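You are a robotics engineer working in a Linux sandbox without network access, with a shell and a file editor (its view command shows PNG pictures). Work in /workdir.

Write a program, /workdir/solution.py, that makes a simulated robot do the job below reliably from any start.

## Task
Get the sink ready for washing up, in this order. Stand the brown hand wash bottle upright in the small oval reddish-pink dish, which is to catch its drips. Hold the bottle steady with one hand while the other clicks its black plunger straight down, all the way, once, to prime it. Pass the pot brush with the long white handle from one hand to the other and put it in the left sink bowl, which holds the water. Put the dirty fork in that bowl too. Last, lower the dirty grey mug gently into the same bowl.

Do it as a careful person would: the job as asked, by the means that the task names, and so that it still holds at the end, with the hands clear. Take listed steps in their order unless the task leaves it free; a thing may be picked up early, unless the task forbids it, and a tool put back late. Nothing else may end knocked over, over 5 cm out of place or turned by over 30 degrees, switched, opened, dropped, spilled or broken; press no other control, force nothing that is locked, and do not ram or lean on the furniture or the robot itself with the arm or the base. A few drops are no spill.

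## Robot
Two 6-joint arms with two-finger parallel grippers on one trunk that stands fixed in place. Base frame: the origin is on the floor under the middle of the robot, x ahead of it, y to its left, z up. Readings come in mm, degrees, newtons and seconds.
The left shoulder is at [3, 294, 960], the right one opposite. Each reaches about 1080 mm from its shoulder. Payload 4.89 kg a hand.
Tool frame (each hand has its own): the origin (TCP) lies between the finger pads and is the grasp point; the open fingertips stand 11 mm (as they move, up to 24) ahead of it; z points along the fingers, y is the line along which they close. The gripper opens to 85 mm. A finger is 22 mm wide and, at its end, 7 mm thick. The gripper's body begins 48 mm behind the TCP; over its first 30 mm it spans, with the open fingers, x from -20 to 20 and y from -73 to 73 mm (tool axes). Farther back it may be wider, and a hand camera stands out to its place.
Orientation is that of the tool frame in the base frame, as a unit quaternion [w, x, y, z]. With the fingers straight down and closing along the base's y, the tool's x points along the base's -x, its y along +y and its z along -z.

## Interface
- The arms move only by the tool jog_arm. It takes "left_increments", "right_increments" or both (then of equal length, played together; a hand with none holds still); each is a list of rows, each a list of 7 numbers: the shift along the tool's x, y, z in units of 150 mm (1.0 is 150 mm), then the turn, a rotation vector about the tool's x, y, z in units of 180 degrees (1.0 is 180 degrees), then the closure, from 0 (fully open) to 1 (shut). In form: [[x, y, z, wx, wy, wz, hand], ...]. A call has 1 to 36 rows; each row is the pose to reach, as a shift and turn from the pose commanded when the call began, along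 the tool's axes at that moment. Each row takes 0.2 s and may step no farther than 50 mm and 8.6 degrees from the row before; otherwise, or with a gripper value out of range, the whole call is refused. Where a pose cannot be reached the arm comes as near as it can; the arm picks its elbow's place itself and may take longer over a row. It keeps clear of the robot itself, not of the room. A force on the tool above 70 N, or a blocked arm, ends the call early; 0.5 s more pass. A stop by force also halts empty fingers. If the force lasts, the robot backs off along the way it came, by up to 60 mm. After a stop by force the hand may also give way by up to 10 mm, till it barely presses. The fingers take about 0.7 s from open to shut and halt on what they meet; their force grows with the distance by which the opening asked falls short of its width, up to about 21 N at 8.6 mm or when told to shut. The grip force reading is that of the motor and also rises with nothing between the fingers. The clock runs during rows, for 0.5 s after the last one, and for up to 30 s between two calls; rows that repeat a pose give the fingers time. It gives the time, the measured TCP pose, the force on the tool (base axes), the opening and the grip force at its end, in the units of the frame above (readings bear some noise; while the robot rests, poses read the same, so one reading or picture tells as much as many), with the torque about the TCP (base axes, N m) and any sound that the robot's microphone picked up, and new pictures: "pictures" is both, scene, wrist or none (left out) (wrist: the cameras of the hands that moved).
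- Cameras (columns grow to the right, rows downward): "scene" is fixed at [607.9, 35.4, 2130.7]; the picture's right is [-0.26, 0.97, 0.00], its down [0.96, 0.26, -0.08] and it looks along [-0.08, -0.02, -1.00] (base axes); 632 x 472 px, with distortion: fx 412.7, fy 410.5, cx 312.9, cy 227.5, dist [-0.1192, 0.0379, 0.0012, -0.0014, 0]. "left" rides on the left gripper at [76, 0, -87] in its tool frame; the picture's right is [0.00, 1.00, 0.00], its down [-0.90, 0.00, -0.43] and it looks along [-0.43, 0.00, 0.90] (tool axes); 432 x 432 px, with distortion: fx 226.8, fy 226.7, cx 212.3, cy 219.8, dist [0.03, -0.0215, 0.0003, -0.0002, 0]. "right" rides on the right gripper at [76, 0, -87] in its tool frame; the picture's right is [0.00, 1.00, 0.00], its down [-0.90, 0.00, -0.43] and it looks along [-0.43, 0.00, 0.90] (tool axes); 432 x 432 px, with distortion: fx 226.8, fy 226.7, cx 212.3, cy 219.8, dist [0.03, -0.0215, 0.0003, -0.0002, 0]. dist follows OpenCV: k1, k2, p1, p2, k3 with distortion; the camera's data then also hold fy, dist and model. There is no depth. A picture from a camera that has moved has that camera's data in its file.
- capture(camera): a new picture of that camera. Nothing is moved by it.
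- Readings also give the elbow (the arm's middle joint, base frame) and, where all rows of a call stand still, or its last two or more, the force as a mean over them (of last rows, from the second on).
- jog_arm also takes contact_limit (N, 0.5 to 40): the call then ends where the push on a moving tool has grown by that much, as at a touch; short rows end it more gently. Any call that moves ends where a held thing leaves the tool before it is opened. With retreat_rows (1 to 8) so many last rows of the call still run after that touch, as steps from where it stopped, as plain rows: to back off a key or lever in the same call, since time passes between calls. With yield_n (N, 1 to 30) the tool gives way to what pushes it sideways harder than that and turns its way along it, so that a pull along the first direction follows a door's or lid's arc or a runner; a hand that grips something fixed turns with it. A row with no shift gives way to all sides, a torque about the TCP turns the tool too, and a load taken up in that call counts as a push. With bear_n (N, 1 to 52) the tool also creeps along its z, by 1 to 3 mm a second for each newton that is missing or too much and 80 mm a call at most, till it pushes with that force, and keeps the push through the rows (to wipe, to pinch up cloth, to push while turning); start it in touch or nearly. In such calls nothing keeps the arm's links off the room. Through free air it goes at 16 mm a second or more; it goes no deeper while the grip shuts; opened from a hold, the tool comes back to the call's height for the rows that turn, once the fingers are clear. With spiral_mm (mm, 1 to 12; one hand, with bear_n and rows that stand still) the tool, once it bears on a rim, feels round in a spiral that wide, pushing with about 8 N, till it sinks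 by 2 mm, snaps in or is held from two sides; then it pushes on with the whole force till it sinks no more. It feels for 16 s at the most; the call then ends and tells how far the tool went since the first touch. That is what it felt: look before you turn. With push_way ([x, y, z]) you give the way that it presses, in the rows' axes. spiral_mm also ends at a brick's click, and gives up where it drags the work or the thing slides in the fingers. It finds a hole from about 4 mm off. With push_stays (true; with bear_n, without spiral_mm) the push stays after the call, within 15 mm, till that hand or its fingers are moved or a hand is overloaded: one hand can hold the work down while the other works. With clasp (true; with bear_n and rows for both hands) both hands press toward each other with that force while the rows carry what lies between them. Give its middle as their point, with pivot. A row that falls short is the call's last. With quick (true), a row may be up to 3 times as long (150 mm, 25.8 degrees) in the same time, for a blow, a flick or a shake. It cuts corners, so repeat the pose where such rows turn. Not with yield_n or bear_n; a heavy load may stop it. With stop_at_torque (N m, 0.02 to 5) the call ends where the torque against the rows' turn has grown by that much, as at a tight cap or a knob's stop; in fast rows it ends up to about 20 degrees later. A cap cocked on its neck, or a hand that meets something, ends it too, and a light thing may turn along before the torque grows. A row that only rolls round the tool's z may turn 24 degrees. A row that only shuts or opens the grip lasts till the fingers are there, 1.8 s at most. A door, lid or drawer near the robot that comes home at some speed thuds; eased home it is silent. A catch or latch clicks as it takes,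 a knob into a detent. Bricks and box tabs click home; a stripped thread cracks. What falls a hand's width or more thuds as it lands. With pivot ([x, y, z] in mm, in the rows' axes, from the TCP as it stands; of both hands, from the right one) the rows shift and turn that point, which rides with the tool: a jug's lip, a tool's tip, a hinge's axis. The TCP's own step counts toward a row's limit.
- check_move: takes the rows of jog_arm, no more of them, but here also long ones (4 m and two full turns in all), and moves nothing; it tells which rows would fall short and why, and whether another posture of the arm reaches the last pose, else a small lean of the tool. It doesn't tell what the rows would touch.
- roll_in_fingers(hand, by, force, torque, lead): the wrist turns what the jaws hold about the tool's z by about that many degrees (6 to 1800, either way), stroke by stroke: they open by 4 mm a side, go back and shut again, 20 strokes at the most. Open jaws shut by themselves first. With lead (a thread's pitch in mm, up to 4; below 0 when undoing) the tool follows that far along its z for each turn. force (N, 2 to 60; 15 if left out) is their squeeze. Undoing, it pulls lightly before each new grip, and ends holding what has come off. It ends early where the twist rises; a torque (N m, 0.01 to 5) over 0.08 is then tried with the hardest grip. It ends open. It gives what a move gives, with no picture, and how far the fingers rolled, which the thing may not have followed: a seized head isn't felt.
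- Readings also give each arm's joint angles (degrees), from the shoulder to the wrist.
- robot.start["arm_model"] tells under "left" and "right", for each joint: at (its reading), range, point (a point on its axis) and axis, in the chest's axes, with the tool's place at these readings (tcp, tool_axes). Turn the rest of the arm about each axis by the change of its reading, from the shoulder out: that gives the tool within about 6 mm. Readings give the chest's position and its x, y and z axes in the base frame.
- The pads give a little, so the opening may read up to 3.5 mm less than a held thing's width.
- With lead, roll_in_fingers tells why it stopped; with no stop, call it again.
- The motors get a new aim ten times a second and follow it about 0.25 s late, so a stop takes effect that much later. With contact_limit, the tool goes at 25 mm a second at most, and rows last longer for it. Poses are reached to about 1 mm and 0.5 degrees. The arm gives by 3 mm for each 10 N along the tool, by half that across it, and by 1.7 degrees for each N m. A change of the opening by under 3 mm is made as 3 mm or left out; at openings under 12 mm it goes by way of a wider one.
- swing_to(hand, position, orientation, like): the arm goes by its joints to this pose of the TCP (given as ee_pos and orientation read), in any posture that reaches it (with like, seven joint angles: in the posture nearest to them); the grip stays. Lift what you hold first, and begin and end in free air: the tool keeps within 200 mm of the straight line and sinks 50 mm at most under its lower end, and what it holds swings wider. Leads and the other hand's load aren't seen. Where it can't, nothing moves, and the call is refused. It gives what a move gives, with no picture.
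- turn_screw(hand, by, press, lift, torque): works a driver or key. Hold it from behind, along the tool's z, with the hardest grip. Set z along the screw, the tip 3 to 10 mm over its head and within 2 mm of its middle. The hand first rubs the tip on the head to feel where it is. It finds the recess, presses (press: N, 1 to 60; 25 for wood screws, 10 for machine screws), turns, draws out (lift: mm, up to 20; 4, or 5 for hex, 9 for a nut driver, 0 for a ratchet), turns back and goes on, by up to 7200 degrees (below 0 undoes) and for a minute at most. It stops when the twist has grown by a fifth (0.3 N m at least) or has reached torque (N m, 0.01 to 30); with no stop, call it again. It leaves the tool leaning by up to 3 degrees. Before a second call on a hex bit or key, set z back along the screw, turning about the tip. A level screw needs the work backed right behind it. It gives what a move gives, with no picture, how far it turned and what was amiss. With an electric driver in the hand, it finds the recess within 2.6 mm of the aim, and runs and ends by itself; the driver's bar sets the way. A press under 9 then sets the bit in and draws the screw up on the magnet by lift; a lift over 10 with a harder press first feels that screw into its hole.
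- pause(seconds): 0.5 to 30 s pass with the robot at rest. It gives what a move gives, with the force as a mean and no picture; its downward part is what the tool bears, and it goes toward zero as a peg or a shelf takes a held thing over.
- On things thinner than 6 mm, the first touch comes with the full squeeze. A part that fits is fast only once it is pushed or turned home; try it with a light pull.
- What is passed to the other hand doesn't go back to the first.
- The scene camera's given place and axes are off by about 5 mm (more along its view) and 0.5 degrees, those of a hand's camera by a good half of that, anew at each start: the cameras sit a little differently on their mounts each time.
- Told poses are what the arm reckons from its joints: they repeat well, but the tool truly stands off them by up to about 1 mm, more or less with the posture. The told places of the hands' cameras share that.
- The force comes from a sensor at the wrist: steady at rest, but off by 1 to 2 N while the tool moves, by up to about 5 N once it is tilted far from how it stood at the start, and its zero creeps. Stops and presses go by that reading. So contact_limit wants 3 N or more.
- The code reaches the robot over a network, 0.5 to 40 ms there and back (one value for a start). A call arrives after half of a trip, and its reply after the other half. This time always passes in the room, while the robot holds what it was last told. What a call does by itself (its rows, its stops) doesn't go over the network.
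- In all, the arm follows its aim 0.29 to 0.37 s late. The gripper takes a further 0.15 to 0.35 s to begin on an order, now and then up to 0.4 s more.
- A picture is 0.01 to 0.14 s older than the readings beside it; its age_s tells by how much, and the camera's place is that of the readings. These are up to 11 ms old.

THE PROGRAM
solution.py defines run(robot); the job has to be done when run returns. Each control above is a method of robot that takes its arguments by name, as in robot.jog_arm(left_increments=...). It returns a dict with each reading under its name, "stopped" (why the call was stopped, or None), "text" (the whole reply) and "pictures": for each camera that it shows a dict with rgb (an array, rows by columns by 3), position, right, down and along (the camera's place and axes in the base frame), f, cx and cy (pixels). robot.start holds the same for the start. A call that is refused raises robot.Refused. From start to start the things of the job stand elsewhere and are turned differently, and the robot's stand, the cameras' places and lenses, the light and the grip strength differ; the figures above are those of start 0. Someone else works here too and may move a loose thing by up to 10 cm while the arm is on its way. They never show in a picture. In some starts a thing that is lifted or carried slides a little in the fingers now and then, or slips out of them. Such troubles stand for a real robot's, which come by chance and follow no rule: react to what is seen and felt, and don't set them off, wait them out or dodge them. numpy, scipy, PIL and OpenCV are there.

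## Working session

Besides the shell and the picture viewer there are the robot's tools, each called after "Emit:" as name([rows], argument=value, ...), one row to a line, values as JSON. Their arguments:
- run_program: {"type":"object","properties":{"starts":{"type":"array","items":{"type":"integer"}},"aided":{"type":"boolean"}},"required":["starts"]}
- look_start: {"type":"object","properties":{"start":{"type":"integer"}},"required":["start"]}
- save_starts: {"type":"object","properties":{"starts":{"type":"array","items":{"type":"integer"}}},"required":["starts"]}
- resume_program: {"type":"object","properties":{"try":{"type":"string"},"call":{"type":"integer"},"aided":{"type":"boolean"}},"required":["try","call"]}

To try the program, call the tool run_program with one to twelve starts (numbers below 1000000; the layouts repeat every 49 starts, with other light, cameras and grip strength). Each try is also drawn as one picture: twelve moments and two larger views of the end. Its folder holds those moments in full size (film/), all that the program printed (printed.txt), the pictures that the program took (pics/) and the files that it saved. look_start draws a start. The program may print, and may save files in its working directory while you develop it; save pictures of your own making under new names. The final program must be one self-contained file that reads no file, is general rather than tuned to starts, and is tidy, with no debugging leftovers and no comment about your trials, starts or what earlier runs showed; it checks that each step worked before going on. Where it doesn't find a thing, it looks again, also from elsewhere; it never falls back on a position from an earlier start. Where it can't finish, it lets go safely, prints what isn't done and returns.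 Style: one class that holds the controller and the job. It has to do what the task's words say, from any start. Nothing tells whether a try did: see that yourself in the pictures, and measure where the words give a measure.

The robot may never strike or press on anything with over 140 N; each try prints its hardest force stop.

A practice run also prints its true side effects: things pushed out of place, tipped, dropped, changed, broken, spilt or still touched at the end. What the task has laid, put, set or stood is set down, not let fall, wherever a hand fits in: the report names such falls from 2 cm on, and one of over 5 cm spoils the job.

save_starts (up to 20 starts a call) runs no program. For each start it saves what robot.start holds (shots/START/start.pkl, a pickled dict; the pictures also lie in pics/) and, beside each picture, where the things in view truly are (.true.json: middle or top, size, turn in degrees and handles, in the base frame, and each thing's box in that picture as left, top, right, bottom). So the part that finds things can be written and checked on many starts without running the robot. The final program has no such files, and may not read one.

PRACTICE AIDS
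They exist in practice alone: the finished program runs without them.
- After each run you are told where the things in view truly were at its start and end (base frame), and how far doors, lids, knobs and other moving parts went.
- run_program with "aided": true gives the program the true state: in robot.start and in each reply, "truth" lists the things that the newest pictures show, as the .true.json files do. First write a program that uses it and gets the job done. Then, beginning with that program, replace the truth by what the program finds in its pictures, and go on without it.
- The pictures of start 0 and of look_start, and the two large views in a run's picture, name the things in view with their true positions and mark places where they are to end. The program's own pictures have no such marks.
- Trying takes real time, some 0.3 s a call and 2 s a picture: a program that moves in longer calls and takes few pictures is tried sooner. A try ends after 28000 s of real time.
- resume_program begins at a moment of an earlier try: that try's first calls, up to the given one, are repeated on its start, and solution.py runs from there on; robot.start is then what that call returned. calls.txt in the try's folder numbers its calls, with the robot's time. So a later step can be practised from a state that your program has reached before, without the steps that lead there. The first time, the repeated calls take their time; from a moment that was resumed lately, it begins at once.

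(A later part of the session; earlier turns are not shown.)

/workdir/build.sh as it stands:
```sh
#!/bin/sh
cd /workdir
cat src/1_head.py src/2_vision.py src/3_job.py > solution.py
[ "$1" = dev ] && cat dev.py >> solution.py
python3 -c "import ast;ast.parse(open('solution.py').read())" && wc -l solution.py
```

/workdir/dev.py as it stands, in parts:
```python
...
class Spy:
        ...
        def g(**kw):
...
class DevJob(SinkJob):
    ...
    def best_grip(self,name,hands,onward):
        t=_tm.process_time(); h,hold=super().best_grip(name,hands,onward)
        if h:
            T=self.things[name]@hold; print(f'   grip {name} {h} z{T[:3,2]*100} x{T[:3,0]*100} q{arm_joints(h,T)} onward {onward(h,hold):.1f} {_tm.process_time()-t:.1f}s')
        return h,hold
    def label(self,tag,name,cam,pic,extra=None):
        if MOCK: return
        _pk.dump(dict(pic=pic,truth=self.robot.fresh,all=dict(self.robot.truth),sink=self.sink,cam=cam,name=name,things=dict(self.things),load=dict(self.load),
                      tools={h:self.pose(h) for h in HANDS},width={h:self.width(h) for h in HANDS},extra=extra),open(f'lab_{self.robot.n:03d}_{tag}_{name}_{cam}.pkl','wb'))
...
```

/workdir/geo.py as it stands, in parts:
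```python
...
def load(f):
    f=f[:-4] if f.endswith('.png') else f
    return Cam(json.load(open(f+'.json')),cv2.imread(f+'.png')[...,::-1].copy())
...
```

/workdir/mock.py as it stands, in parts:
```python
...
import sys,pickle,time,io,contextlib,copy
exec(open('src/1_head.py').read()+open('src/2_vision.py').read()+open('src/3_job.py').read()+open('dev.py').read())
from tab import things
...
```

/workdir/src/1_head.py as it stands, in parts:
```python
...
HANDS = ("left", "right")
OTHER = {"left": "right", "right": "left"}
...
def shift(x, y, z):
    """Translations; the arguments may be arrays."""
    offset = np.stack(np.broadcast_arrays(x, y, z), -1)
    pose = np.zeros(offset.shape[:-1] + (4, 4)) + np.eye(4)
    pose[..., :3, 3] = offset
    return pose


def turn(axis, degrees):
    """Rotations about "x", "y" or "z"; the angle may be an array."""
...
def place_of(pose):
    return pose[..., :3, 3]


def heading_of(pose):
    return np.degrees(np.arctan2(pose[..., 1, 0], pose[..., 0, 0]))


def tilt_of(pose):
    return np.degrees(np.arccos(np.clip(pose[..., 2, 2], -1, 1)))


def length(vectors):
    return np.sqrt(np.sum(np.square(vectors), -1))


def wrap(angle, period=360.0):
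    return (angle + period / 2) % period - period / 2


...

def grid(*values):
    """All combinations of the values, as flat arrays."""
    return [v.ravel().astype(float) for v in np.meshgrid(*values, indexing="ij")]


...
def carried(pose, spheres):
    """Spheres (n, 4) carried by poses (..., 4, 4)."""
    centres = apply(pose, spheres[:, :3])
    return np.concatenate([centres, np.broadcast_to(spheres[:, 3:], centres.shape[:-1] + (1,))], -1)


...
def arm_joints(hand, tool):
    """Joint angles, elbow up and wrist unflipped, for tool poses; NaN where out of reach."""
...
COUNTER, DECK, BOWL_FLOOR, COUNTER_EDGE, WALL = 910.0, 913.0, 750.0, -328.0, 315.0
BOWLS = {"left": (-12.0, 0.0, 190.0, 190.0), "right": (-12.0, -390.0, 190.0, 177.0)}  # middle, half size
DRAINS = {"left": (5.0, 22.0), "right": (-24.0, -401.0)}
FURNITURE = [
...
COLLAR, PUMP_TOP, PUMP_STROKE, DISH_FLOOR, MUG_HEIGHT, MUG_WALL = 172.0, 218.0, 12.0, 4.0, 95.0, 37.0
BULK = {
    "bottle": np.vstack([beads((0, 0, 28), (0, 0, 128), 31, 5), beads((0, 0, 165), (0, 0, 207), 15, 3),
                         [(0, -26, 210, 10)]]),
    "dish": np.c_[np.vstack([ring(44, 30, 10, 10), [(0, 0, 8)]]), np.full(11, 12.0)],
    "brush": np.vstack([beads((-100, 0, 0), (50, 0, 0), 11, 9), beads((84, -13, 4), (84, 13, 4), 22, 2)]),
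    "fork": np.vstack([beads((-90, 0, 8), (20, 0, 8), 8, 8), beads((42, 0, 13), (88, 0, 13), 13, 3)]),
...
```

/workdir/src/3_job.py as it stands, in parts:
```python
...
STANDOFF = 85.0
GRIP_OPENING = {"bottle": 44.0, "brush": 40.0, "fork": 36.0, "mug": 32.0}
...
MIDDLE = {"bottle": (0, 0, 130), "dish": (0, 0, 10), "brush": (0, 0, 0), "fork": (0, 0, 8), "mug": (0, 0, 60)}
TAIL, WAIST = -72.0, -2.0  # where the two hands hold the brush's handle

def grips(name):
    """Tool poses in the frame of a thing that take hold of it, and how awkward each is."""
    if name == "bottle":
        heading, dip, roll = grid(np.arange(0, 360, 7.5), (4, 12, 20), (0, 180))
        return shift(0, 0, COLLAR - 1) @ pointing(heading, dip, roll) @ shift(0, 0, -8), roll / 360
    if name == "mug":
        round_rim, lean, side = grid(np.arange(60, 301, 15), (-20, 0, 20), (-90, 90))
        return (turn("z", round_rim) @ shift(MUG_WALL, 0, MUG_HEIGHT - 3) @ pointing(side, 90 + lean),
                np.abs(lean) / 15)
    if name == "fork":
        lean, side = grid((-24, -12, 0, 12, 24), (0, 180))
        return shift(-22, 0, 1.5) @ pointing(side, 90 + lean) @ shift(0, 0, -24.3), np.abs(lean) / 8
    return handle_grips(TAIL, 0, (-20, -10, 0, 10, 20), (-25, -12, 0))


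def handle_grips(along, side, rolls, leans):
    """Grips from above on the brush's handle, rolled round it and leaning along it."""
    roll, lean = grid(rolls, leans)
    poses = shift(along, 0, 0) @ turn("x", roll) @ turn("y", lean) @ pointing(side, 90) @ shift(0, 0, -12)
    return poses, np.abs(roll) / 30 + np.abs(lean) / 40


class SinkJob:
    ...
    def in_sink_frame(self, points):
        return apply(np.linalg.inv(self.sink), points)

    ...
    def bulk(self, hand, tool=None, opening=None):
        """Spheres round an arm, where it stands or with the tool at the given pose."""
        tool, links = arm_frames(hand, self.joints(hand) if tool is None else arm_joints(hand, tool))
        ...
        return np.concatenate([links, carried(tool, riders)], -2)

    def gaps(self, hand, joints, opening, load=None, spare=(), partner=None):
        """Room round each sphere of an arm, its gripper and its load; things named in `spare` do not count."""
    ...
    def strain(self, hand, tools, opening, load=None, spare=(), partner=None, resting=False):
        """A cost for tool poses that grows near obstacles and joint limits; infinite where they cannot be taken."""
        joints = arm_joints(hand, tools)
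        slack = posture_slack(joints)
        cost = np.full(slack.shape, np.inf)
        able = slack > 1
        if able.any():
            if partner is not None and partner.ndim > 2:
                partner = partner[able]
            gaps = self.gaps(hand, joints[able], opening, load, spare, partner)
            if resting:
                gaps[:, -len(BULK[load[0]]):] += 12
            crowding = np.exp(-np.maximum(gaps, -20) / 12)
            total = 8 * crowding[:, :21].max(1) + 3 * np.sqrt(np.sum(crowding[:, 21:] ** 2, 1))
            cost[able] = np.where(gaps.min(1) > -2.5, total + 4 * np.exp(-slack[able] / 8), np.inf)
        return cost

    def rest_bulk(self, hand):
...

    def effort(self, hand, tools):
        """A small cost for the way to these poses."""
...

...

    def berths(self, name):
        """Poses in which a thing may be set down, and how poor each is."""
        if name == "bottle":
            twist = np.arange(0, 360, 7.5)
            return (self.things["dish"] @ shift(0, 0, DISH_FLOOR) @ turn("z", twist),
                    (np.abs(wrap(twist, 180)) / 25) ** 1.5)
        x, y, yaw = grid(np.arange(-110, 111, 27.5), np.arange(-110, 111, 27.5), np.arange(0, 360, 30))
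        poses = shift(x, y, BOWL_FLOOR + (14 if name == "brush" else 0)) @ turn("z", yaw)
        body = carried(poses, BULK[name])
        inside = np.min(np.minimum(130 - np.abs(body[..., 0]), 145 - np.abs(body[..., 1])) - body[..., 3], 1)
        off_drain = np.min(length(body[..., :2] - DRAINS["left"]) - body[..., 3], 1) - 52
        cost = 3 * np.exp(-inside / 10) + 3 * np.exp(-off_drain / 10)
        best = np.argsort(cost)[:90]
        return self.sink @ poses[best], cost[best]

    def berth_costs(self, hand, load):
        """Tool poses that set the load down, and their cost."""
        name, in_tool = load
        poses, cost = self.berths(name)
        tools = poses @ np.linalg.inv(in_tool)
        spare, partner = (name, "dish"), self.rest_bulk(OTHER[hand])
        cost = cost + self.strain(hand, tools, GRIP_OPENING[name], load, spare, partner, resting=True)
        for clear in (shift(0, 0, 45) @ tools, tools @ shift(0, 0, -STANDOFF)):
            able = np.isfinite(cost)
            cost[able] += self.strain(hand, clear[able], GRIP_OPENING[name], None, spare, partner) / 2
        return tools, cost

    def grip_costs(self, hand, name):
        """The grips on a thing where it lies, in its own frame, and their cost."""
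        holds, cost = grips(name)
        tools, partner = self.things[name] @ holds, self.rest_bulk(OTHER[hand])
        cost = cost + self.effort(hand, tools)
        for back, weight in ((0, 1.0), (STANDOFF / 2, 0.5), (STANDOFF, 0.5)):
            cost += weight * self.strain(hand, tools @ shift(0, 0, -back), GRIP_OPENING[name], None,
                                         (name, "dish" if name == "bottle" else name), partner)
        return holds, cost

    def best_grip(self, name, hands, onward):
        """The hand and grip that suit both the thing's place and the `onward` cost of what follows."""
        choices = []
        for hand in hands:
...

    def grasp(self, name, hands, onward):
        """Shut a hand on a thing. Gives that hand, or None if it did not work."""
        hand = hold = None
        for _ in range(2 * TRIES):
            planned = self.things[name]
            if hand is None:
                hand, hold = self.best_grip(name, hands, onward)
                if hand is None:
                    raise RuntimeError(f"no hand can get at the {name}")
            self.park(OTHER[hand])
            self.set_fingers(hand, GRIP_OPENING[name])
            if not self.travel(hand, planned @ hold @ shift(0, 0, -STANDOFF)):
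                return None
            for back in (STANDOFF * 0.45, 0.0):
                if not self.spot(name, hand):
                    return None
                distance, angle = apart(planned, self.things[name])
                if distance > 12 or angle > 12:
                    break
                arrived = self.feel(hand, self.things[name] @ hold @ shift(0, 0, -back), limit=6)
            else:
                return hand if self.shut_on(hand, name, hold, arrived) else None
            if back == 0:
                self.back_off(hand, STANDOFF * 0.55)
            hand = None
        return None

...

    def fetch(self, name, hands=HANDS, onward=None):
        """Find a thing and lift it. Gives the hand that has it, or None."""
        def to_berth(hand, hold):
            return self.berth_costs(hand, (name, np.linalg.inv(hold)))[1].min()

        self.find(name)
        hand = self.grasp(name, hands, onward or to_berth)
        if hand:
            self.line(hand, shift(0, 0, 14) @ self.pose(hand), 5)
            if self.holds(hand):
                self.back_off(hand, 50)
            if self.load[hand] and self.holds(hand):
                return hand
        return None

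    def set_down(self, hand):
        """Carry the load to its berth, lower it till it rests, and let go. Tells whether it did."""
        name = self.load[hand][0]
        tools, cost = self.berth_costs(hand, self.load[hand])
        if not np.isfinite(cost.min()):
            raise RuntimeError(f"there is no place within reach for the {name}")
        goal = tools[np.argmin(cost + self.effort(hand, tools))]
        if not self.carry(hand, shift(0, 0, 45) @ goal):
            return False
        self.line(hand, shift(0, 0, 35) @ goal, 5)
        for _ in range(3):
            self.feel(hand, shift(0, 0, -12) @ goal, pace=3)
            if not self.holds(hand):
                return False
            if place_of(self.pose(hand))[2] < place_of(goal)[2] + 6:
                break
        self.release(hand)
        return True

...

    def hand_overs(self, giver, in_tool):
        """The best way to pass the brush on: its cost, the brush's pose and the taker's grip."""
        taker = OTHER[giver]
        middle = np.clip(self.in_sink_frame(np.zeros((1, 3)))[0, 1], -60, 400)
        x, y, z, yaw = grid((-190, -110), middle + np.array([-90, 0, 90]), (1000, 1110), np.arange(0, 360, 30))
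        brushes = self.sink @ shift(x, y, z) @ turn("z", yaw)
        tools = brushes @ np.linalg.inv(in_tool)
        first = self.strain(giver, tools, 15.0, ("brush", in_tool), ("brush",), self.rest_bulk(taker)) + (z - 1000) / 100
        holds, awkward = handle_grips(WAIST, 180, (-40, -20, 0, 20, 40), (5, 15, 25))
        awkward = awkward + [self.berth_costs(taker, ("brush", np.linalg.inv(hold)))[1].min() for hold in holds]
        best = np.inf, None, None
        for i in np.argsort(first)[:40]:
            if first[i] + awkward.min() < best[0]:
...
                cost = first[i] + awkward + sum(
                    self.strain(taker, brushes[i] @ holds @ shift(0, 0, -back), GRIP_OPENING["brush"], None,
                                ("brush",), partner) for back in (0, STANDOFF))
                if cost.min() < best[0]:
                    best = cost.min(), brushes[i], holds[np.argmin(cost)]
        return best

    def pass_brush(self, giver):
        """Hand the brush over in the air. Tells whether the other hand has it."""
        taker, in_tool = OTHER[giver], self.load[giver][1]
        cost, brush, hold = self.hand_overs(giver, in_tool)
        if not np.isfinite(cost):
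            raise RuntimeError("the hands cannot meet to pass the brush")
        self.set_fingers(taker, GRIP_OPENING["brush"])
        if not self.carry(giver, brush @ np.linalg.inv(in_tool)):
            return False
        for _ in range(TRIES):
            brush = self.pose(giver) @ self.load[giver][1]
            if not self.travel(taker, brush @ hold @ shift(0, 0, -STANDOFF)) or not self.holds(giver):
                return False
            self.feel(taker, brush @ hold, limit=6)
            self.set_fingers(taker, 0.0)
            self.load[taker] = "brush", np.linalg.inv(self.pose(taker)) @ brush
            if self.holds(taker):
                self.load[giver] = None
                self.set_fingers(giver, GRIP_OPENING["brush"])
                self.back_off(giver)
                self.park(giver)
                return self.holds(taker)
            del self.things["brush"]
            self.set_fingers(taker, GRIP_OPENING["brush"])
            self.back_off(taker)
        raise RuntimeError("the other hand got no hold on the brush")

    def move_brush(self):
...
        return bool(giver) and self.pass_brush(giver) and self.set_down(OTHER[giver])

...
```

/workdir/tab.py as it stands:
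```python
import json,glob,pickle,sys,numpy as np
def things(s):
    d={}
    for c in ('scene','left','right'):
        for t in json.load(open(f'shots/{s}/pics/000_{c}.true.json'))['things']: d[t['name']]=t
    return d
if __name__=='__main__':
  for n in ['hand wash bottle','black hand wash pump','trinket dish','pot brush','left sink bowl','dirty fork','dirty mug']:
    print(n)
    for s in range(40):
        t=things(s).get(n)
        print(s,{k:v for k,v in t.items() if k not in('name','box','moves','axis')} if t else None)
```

```bash
cd /workdir && python3 - <<'E'
s=open('src/1_head.py').read()
s=s.replace('''def grid(*values):''','''def cheapest(cost, further_cost, batch=1):
    """Index and total of the best choice; `further_cost` of indices is only asked for while it can matter."""
    best, total = None, np.inf
    order = np.argsort(cost)
    for part in np.split(order, np.arange(batch, len(order), batch)):
        if cost[part[0]] >= total:
            break
        totals = cost[part] + further_cost(part)
        if totals.min() < total:
            best, total = part[np.argmin(totals)], totals.min()
    return best, total


def grid(*values):''')
open('src/1_head.py','w').write(s)
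s=open('src/3_job.py').read()
a=s.index('    def berths(self'); b=s.index('    def grasp(self')
s=s[:a]+'''    def berths(self, name):
        """Poses in which a thing may be set down, and how poor each is."""
        if name == "bottle":
            twist = np.arange(0, 360, 7.5)
            return (self.things["dish"] @ shift(0, 0, DISH_FLOOR) @ turn("z", twist),
                    (np.abs(wrap(twist, 180)) / 25) ** 1.5)
        steps = np.arange(-110, 111, 22)
        x, y, yaw, slant = grid(steps, steps, np.arange(0, 360, 20), (3, 12, 24, 36) if name == "brush" else 0)
        poses = shift(x, y, BOWL_FLOOR) @ turn("z", yaw)
        if name == "brush":
            poses = poses @ shift(90, 0, 15) @ turn("y", slant) @ shift(-90, 0, 0)
        body = carried(poses, BULK[name])
        inside = np.min(np.minimum(130 - np.abs(body[..., 0]), 145 - np.abs(body[..., 1])) - body[..., 3], 1)
        off_drain = np.min(length(body[..., :3] - DRAIN) - body[..., 3], 1) - 52
        cost = 2 * np.exp(-inside / 14) + 2 * np.exp(-off_drain / 14) + slant / 5
        return self.sink @ poses[cost < 18], cost[cost < 18]

    def best_berth(self, hand, load):
        """The tool pose that best sets a load down, and its cost."""
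        name, in_tool = load
        poses, cost = self.berths(name)
        tools = poses @ np.linalg.inv(in_tool)
        opening, spare, partner = GRIP_OPENING[name], (name, "dish"), self.rest_bulk(OTHER[hand])

        def strain(part):
            total = self.strain(hand, tools[part], opening, load, spare, partner, resting=True)
            able = np.isfinite(total)
            for clear in (shift(0, 0, 45) @ tools[part][able], tools[part][able] @ shift(0, 0, -STANDOFF)):
                total[able] += self.strain(hand, clear, opening, None, spare, partner) / 2
            return total

        best, total = cheapest(cost + self.effort(hand, tools), strain, 150)
        return tools[best], total

    def best_grip(self, name, hands, onward):
        """The hand and the grip that suit both the thing's place and the `onward` cost of what follows."""
        holds, awkward = grips(name)
        tools, spare = self.things[name] @ holds, (name, "dish" if name == "bottle" else name)
        cost = np.concatenate([awkward + self.effort(hand, tools) + sum(
            weight * self.strain(hand, tools @ shift(0, 0, -back), GRIP_OPENING[name], None, spare,
                                 self.rest_bulk(OTHER[hand]))
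            for back, weight in ((0, 1.0), (STANDOFF / 2, 0.5), (STANDOFF, 0.5))) for hand in hands])
        choices = [(hand, hold) for hand in hands for hold in holds]
        cost[np.argsort(cost)[40:]] = np.inf
        best, _ = cheapest(cost, lambda part: onward(*choices[part[0]]))
        return (None, None) if best is None else choices[best]

'''+s[b:]
s=s.replace("return self.berth_costs(hand, (name, np.linalg.inv(hold)))[1].min()","return self.best_berth(hand, (name, np.linalg.inv(hold)))[1]")
s=s.replace('''        tools, cost = self.berth_costs(hand, self.load[hand])
        if not np.isfinite(cost.min()):
            raise RuntimeError(f"there is no place within reach for the {name}")
        goal = tools[np.argmin(cost + self.effort(hand, tools))]
''','''        goal, cost = self.best_berth(hand, self.load[hand])
        if not np.isfinite(cost):
            raise RuntimeError(f"there is no place within reach for the {name}")
''')
a=s.index('    def hand_overs(self'); b=s.index('        if not np.isfinite(cost):\n            raise RuntimeError("the hands cannot meet')
s=s[:a]+'''    def tail_grips(self, taker):
        """The grips with which a hand may take the brush over, and their cost up to its berth."""
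        holds, awkward = handle_grips(TAIL, 0, (-15, 0, 15), (-10, -22, -34, -46))
        return holds, awkward + [self.best_berth(taker, ("brush", np.linalg.inv(hold)))[1] for hold in holds]

    def best_meeting(self, giver, in_tool, holds, onward):
        """The cost of the best way to pass the brush on, the brush's pose for it and the taker's grip."""
        taker = OTHER[giver]
        middle = np.clip(self.in_sink_frame(np.zeros((1, 3)))[0, 1], -60, 400)
        x, y, z, yaw = grid((-190, -110), middle + np.array([-90, 0, 90]), (1000, 1110), np.arange(0, 360, 20))
        brushes = self.sink @ shift(x, y, z) @ turn("z", yaw)
        tools = brushes @ np.linalg.inv(in_tool)
        cost = self.strain(giver, tools, 15.0, ("brush", in_tool), ("brush",), self.rest_bulk(taker)) + z / 100 - 10

        def taking(i):
            partner = np.vstack([self.bulk(giver, tools[i], 15.0), carried(brushes[i], BULK["brush"][-2:])])
            return onward + sum(self.strain(taker, brushes[i] @ holds @ shift(0, 0, -back), GRIP_OPENING["brush"],
                                            None, ("brush",), partner) for back in (0, STANDOFF))

        best, total = cheapest(cost + onward.min(), lambda part: taking(part[0]).min() - onward.min())
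        return (total, None, None) if best is None else (total, brushes[best], holds[np.argmin(taking(best))])

    def pass_brush(self, giver):
        """Hand the brush over in the air. Tells whether the other hand has it."""
        taker, in_tool = OTHER[giver], self.load[giver][1]
        cost, brush, hold = self.best_meeting(giver, in_tool, *self.tail_grips(taker))
'''+s[b:]
s=s.replace('''        giver = self.fetch("brush", onward=lambda hand, hold: self.hand_overs(hand, np.linalg.inv(hold))[0])
''','''        takes = {hand: self.tail_grips(OTHER[hand]) for hand in HANDS}
        giver = self.fetch("brush", lambda hand, hold: self.best_meeting(hand, np.linalg.inv(hold), *takes[hand])[0])
''')
s=s.replace("def fetch(self, name, hands=HANDS, onward=None):","def fetch(self, name, onward=None, hands=HANDS):")
s=s.replace("handle_grips(TAIL, 0, (-20, -10, 0, 10, 20), (-25, -12, 0))","handle_grips(WAIST, 180, (-16, -8, 0, 8, 16), (-8, 0, 8, 16))")
s=s.replace("TAIL, WAIST = -72.0, -2.0","TAIL, WAIST = -78.0, -4.0")
s=s.replace('''            if partner is not None and partner.ndim > 2:
                partner = partner[able]
''','')
open('src/3_job.py','w').write(s)
s=open('src/1_head.py').read()
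s=s.replace('''DRAINS = {"left": (5.0, 22.0), "right": (-24.0, -401.0)}''','''DRAIN = np.array([5.0, 22.0, 755.0])  # the plug of the left bowl''')
open('src/1_head.py','w').write(s)
s=open('dev.py').read()
s=s.replace("    def label(self","""    def best_berth(self,hand,load):
        T,c=super().best_berth(hand,load)
        if _sys._getframe(1).f_code.co_name=='set_down' and np.isfinite(c):
            B=np.linalg.inv(self.sink)@T@load[1]; q=arm_joints(hand,T); g=self.gaps(hand,q,GRIP_OPENING[load[0]],None,('dish',))
            rel=wrap(heading_of(T@load[1])-heading_of(self.things['dish']),180) if load[0]=='bottle' else heading_of(B)
            print(f'   berth {load[0]} {hand} K{place_of(B).round()} yaw {rel:.0f} tilt {tilt_of(B):.0f} cost {c:.1f} armgap {g[:21].min():.0f} q{q.round()}')
        return T,c
    def label(self""")
s=s.replace("print(f'   grip {name} {h} z","g=self.gaps(h,arm_joints(h,T),GRIP_OPENING[name],None,(name,'dish'),self.rest_bulk(OTHER[h])); print(f'   grip {name} {h} gaps {g[:21].min():.0f} {g[21:29].min():.0f} {g[29:].min():.0f} z")
open('dev.py','w').write(s)
E
timeout 560 python3 mock.py l 0 1 8 12 36 38 17 46 5 7 2>&1 | cut -c1-250; grep -h -E "grip |berth " v/mock{0,1,8,12,36,38}.txt
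```

```text
1 sim 242s calls 115 cpu 25 bL bR bR fR mL ['route left margin 30 FAILED 2.7s']
0 sim 212s calls 112 cpu 31 bR bR bR fR mL []
8 sim 224s calls 111 cpu 27 bR bR bR fR mL ['route left margin 30 FAILED 3.2s', 'route left margin 20 FAILED 3.1s', 'route left margin 12 FAILED 3.2s', 'Stopped: there is no clear way for the mug.', 'Not done: lower the mug into the left bowl']
12 sim 219s calls 113 cpu 30 bR bR bR fR mL ['route left margin 30 FAILED 3.0s', 'route left margin 20 FAILED 3.0s']
36 sim 229s calls 114 cpu 23 bR bR bR fR mL ['route left margin 30 FAILED 2.6s']
38 sim 226s calls 114 cpu 31 bR bR bR fR mL ['route right margin 30 FAILED 2.3s', 'route left margin 30 FAILED 2.8s']
17 sim 227s calls 113 cpu 27 bR bR bR fR mR ['route right margin 30 FAILED 2.1s']
46 sim 212s calls 113 cpu 33 bR bR bR fR mL ['route left margin 30 FAILED 2.7s', 'route left margin 20 FAILED 2.4s']
5 sim 221s calls 113 cpu 24 bR bR bR fR mL []
7 sim 221s calls 113 cpu 25 bR bR bR fR mL []
   grip bottle right gaps 86 23 19 z[ 74.6  57.2 -34.2] x[-27.1 -20.8 -94. ] q[ 19.2  50.1  63.5 182.6  72.9  -6.4] onward 2.1 0.2s
   berth bottle right K[-289.  189.  914.] yaw 0 tilt 0 cost 2.1 armgap 81 q[ 35.   6. 135. 208.  62. -11.]
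   grip bottle right gaps 54 141 114 z[ 86.4  45.9 -20.8] x[-18.4  -9.8 -97.8] q[ 60.3  18.7 126.7 221.3 121.6   7.5] onward 1.0 0.7s
   grip brush right gaps 35 2 14 z[-13.6  -2.9 -99. ] x[ 96.9  20.6 -13.9] q[-26.2  34.9 101.1 129.7  94.9 142.1] onward 10.3 5.3s
   berth brush left K[  8. -88. 802.] yaw -0 tilt 24 cost 7.8 armgap 33 q[ 36.  45.  75. 127.  78.  43.]
   grip fork right gaps 96 2 19 z[   0.   -0. -100.] x[-10.5  99.5  -0. ] q[  2.  -18.5 136.7 118.2  90.   86. ] onward 8.2 2.4s
   berth fork right K[-88. -22. 750.] yaw -80 tilt 0 cost 8.2 armgap 49 q[ 20.  32. 109. 141.  90. 100.]
   grip mug left gaps 73 67 57 z[-33.    8.9 -94. ] x[-90.8  24.3  34.2] q[ -9.8 -17.  122.6  87.4  98.3 -23.5] onward 5.6 7.2s
   berth mug left K[-66.  88. 750.] yaw -0 tilt 0 cost 5.6 armgap 46 q[ 34.  41.  76.  99.  99. -24.]
   grip bottle left gaps 34 -1 8 z[ 61.6  70.9 -34.2] x[22.4 25.8 94. ] q[   5.7   64.7   33.7  156.1  140.1 -154.2] onward 1.9 0.1s
   berth bottle left K[-260.  291.  914.] yaw 8 tilt 0 cost 2.1 armgap 53 q[-33.  29.  71.  30.  83.   3.]
   grip bottle right gaps 69 80 78 z[ 32.7  92.2 -20.8] x[ -6.9 -19.6 -97.8] q[ 53.8  58.9  52.  188.4  73.6  -3.6] onward 1.1 0.3s
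   grip brush right gaps 29 -2 5 z[-29.7   7.4 -95.2] x[ 93.2  23.7 -27.3] q[ -0.9  48.8  72.6 104.   86.  165.4] onward 7.0 2.7s
   berth brush left K[  2. -88. 784.] yaw 0 tilt 12 cost 5.1 armgap 69 q[ 10.  36.  96. 133.  75.  13.]
   grip fork right gaps 83 -1 19 z[  -0.   -0. -100.] x[  1.7 100.   -0. ] q[ 13.    2.9 119.  121.8  90.  104. ] onward 8.4 1.3s
   berth fork right K[-88. -22. 750.] yaw -80 tilt 0 cost 8.4 armgap 48 q[ 38.  63.  47. 110.  90. 118.]
   grip mug left gaps 104 67 57 z[-32.5  10.6 -94. ] x[ 89.4 -29.  -34.2] q[-53.2  28.4  75.3  97.  108.9 110. ] onward 5.7 7.0s
   berth mug left K[-66.  88. 750.] yaw -0 tilt 0 cost 5.6 armgap 58 q[  7.  34.  89. 107. 102. 144.]
   grip bottle right gaps 69 4 12 z[ 82.6  44.8 -34.2] x[-30.1 -16.3 -94. ] q[  8.7  51.9  60.  180.7  71.4  -7. ] onward 1.7 0.1s
   berth bottle right K[-256.  353.  914.] yaw 0 tilt 0 cost 1.6 armgap 55 q[ 48.  16. 122. 207. 104.   5.]
   grip bottle right gaps 69 77 74 z[ 31.8  92.5 -20.8] x[ -6.8 -19.7 -97.8] q[ 26.7  19.2 125.6 218.2  46.9 -11.5] onward 1.0 0.5s
   grip brush right gaps 43 3 11 z[  -0.   -0. -100.] x[97.8 20.8 -0. ] q[-37.3  42.6  88.  130.6  90.  130.7] onward 13.6 2.2s
   berth brush left K[-87.  30. 802.] yaw 80 tilt 24 cost 11.0 armgap 24 q[ 49.  64.  37. 104. 106. 136.]
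   grip fork right gaps 84 -1 19 z[  -0.   -0. -100.] x[20.8 97.8 -0. ] q[-41.5 -10.  130.8 120.8  90.   60.5] onward 8.1 1.3s
   berth fork right K[  0. -66. 750.] yaw -20 tilt 0 cost 8.0 armgap 45 q[ -2.  35. 103. 138.  90.  18.]
   grip mug left gaps 156 67 86 z[-33.5   7.1 -94. ] x[-91.9  19.5  34.2] q[-24.3   7.7 100.7  92.  101.7 -34.6] onward 9.7 3.3s
   berth mug left K[-66. -88. 750.] yaw -20 tilt 0 cost 9.6 armgap 20 q[  50.   71.   28.  116.  100. -152.]
   grip bottle right gaps 67 17 16 z[ 69.8  62.9 -34.2] x[-25.4 -22.9 -94. ] q[  6.7  38.4  84.9 189.2  57.1 -13.6] onward 3.7 0.2s
   berth bottle right K[-269.  305.  914.] yaw 38 tilt 0 cost 3.7 armgap 90 q[ 62.   8. 132. 206. 123.  14.]
   grip bottle right gaps 72 98 105 z[ 87.5  43.6 -20.8] x[-18.6  -9.3 -97.8] q[ 62.8  15.1 132.2 222.6 125.4   8.7] onward 1.0 0.4s
   grip brush right gaps 43 3 11 z[  -0.   -0. -100.] x[97.8 20.8 -0. ] q[-43.1  33.9 104.9 138.8  90.  124.9] onward 13.4 3.6s
   berth brush left K[-63. -17. 818.] yaw -80 tilt 36 cost 10.1 armgap 30 q[ 44.  45.  66. 110.  91. -36.]
   grip fork right gaps 115 1 21 z[  -0.    0. -100.] x[ 34.2 -94.   -0. ] q[  -0.1  -32.   143.5  111.5   90.  -110.1] onward 8.3 1.7s
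   berth fork right K[ -0. -66. 750.] yaw 160 tilt 0 cost 8.4 armgap 45 q[ -3.  29. 114. 143.  90.  17.]
   grip mug left gaps 65 67 86 z[  4.8 -33.9 -94. ] x[ 13.1 -93.1  34.2] q[-48.8 -15.6 122.9  93.9  75.   47.4] onward 9.1 6.7s
   berth mug left K[-88. 110. 750.] yaw 0 tilt 0 cost 9.1 armgap 27 q[ 47.  46.  67.  96.  99. -27.]
   grip bottle right gaps 63 11 13 z[ 91.3  35.1 -20.8] x[-19.4  -7.5 -97.8] q[  7.   45.7  78.2 201.5  76.3  -3. ] onward 2.3 0.1s
   berth bottle right K[-243.  300.  914.] yaw -8 tilt 0 cost 2.2 armgap 67 q[ 50.  13. 135. 225. 118.   6.]
   grip bottle right gaps 61 78 97 z[ 94.9  23.7 -20.8] x[-20.2  -5.  -97.8] q[ 54.3  15.5 131.5 221.4 129.3  10. ] onward 1.0 0.3s
   grip brush right gaps 43 3 11 z[  -0.   -0. -100.] x[97.8 20.8 -0. ] q[-43.3  40.6  91.9 132.5  90.  124.7] onward 14.8 2.0s
   berth brush left K[-85. -17. 818.] yaw -80 tilt 36 cost 11.2 armgap 25 q[ 42.  57.  42.  91.  81. -30.]
   grip fork right gaps 42 2 19 z[   0.   -0. -100.] x[-5.2 99.9 -0. ] q[-34.4 -23.9 139.7 115.8  90.   52.6] onward 8.1 1.7s
   berth fork right K[  0. -66. 750.] yaw 160 tilt 0 cost 8.2 armgap 45 q[ -8.  33. 107. 140.  90.  12.]
   grip mug left gaps 77 68 54 z[   0.   -0. -100.] x[-3.5 99.9 -0. ] q[ -14.5   -7.1  117.6  110.6   90.  -102.5] onward 16.3 3.7s
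   berth mug left K[-66.  66. 750.] yaw 120 tilt 0 cost 16.3 armgap 5 q[ 43.  61.  42. 103.  90.  73.]
   grip bottle right gaps 79 18 11 z[ 83.   44.1 -34.2] x[-30.2 -16.1 -94. ] q[ 15.9  55.4  53.3 178.3  78.6  -4.2] onward 3.9 0.1s
   berth bottle right K[-286.  322.  914.] yaw -15 tilt 0 cost 4.0 armgap 62 q[  29.   29.   75.   64.   27. -134.]
   grip bottle right gaps 62 104 94 z[ 22.   95.3 -20.8] x[ -4.7 -20.3 -97.8] q[ 34.4  23.6 118.4 215.8  48.5 -10.8] onward 1.0 0.6s
   grip brush right gaps 43 3 11 z[  -0.   -0. -100.] x[97.8 20.8 -0. ] q[-30.1  38.7  95.6 134.3  90.  137.9] onward 12.4 4.3s
   berth brush left K[-65.  30. 802.] yaw 80 tilt 24 cost 9.5 armgap 24 q[ 43.  52.  61. 118. 106. 130.]
   grip fork right gaps 65 2 22 z[   0.    0. -100.] x[  -0. -100.   -0.] q[ -16.   -17.7  136.2  118.5   90.  -106. ] onward 8.0 2.0s
   berth fork right K[  0. -66. 750.] yaw 180 tilt 0 cost 8.1 armgap 45 q[  7.  41.  91. 132.  90.   7.]
   grip mug left gaps 41 68 88 z[   0.   -0. -100.] x[-86.6  50.   -0. ] q[-36.1 -25.2 130.1 104.8  90.  -66.1] onward 9.7 6.4s
   berth mug left K[ -88. -110.  750.] yaw -0 tilt 0 cost 9.7 armgap 18 q[ 43.  55.  53. 108.  90. -77.]
```

```bash
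cd /workdir && ./build.sh dev
```

```text
950 solution.py
```

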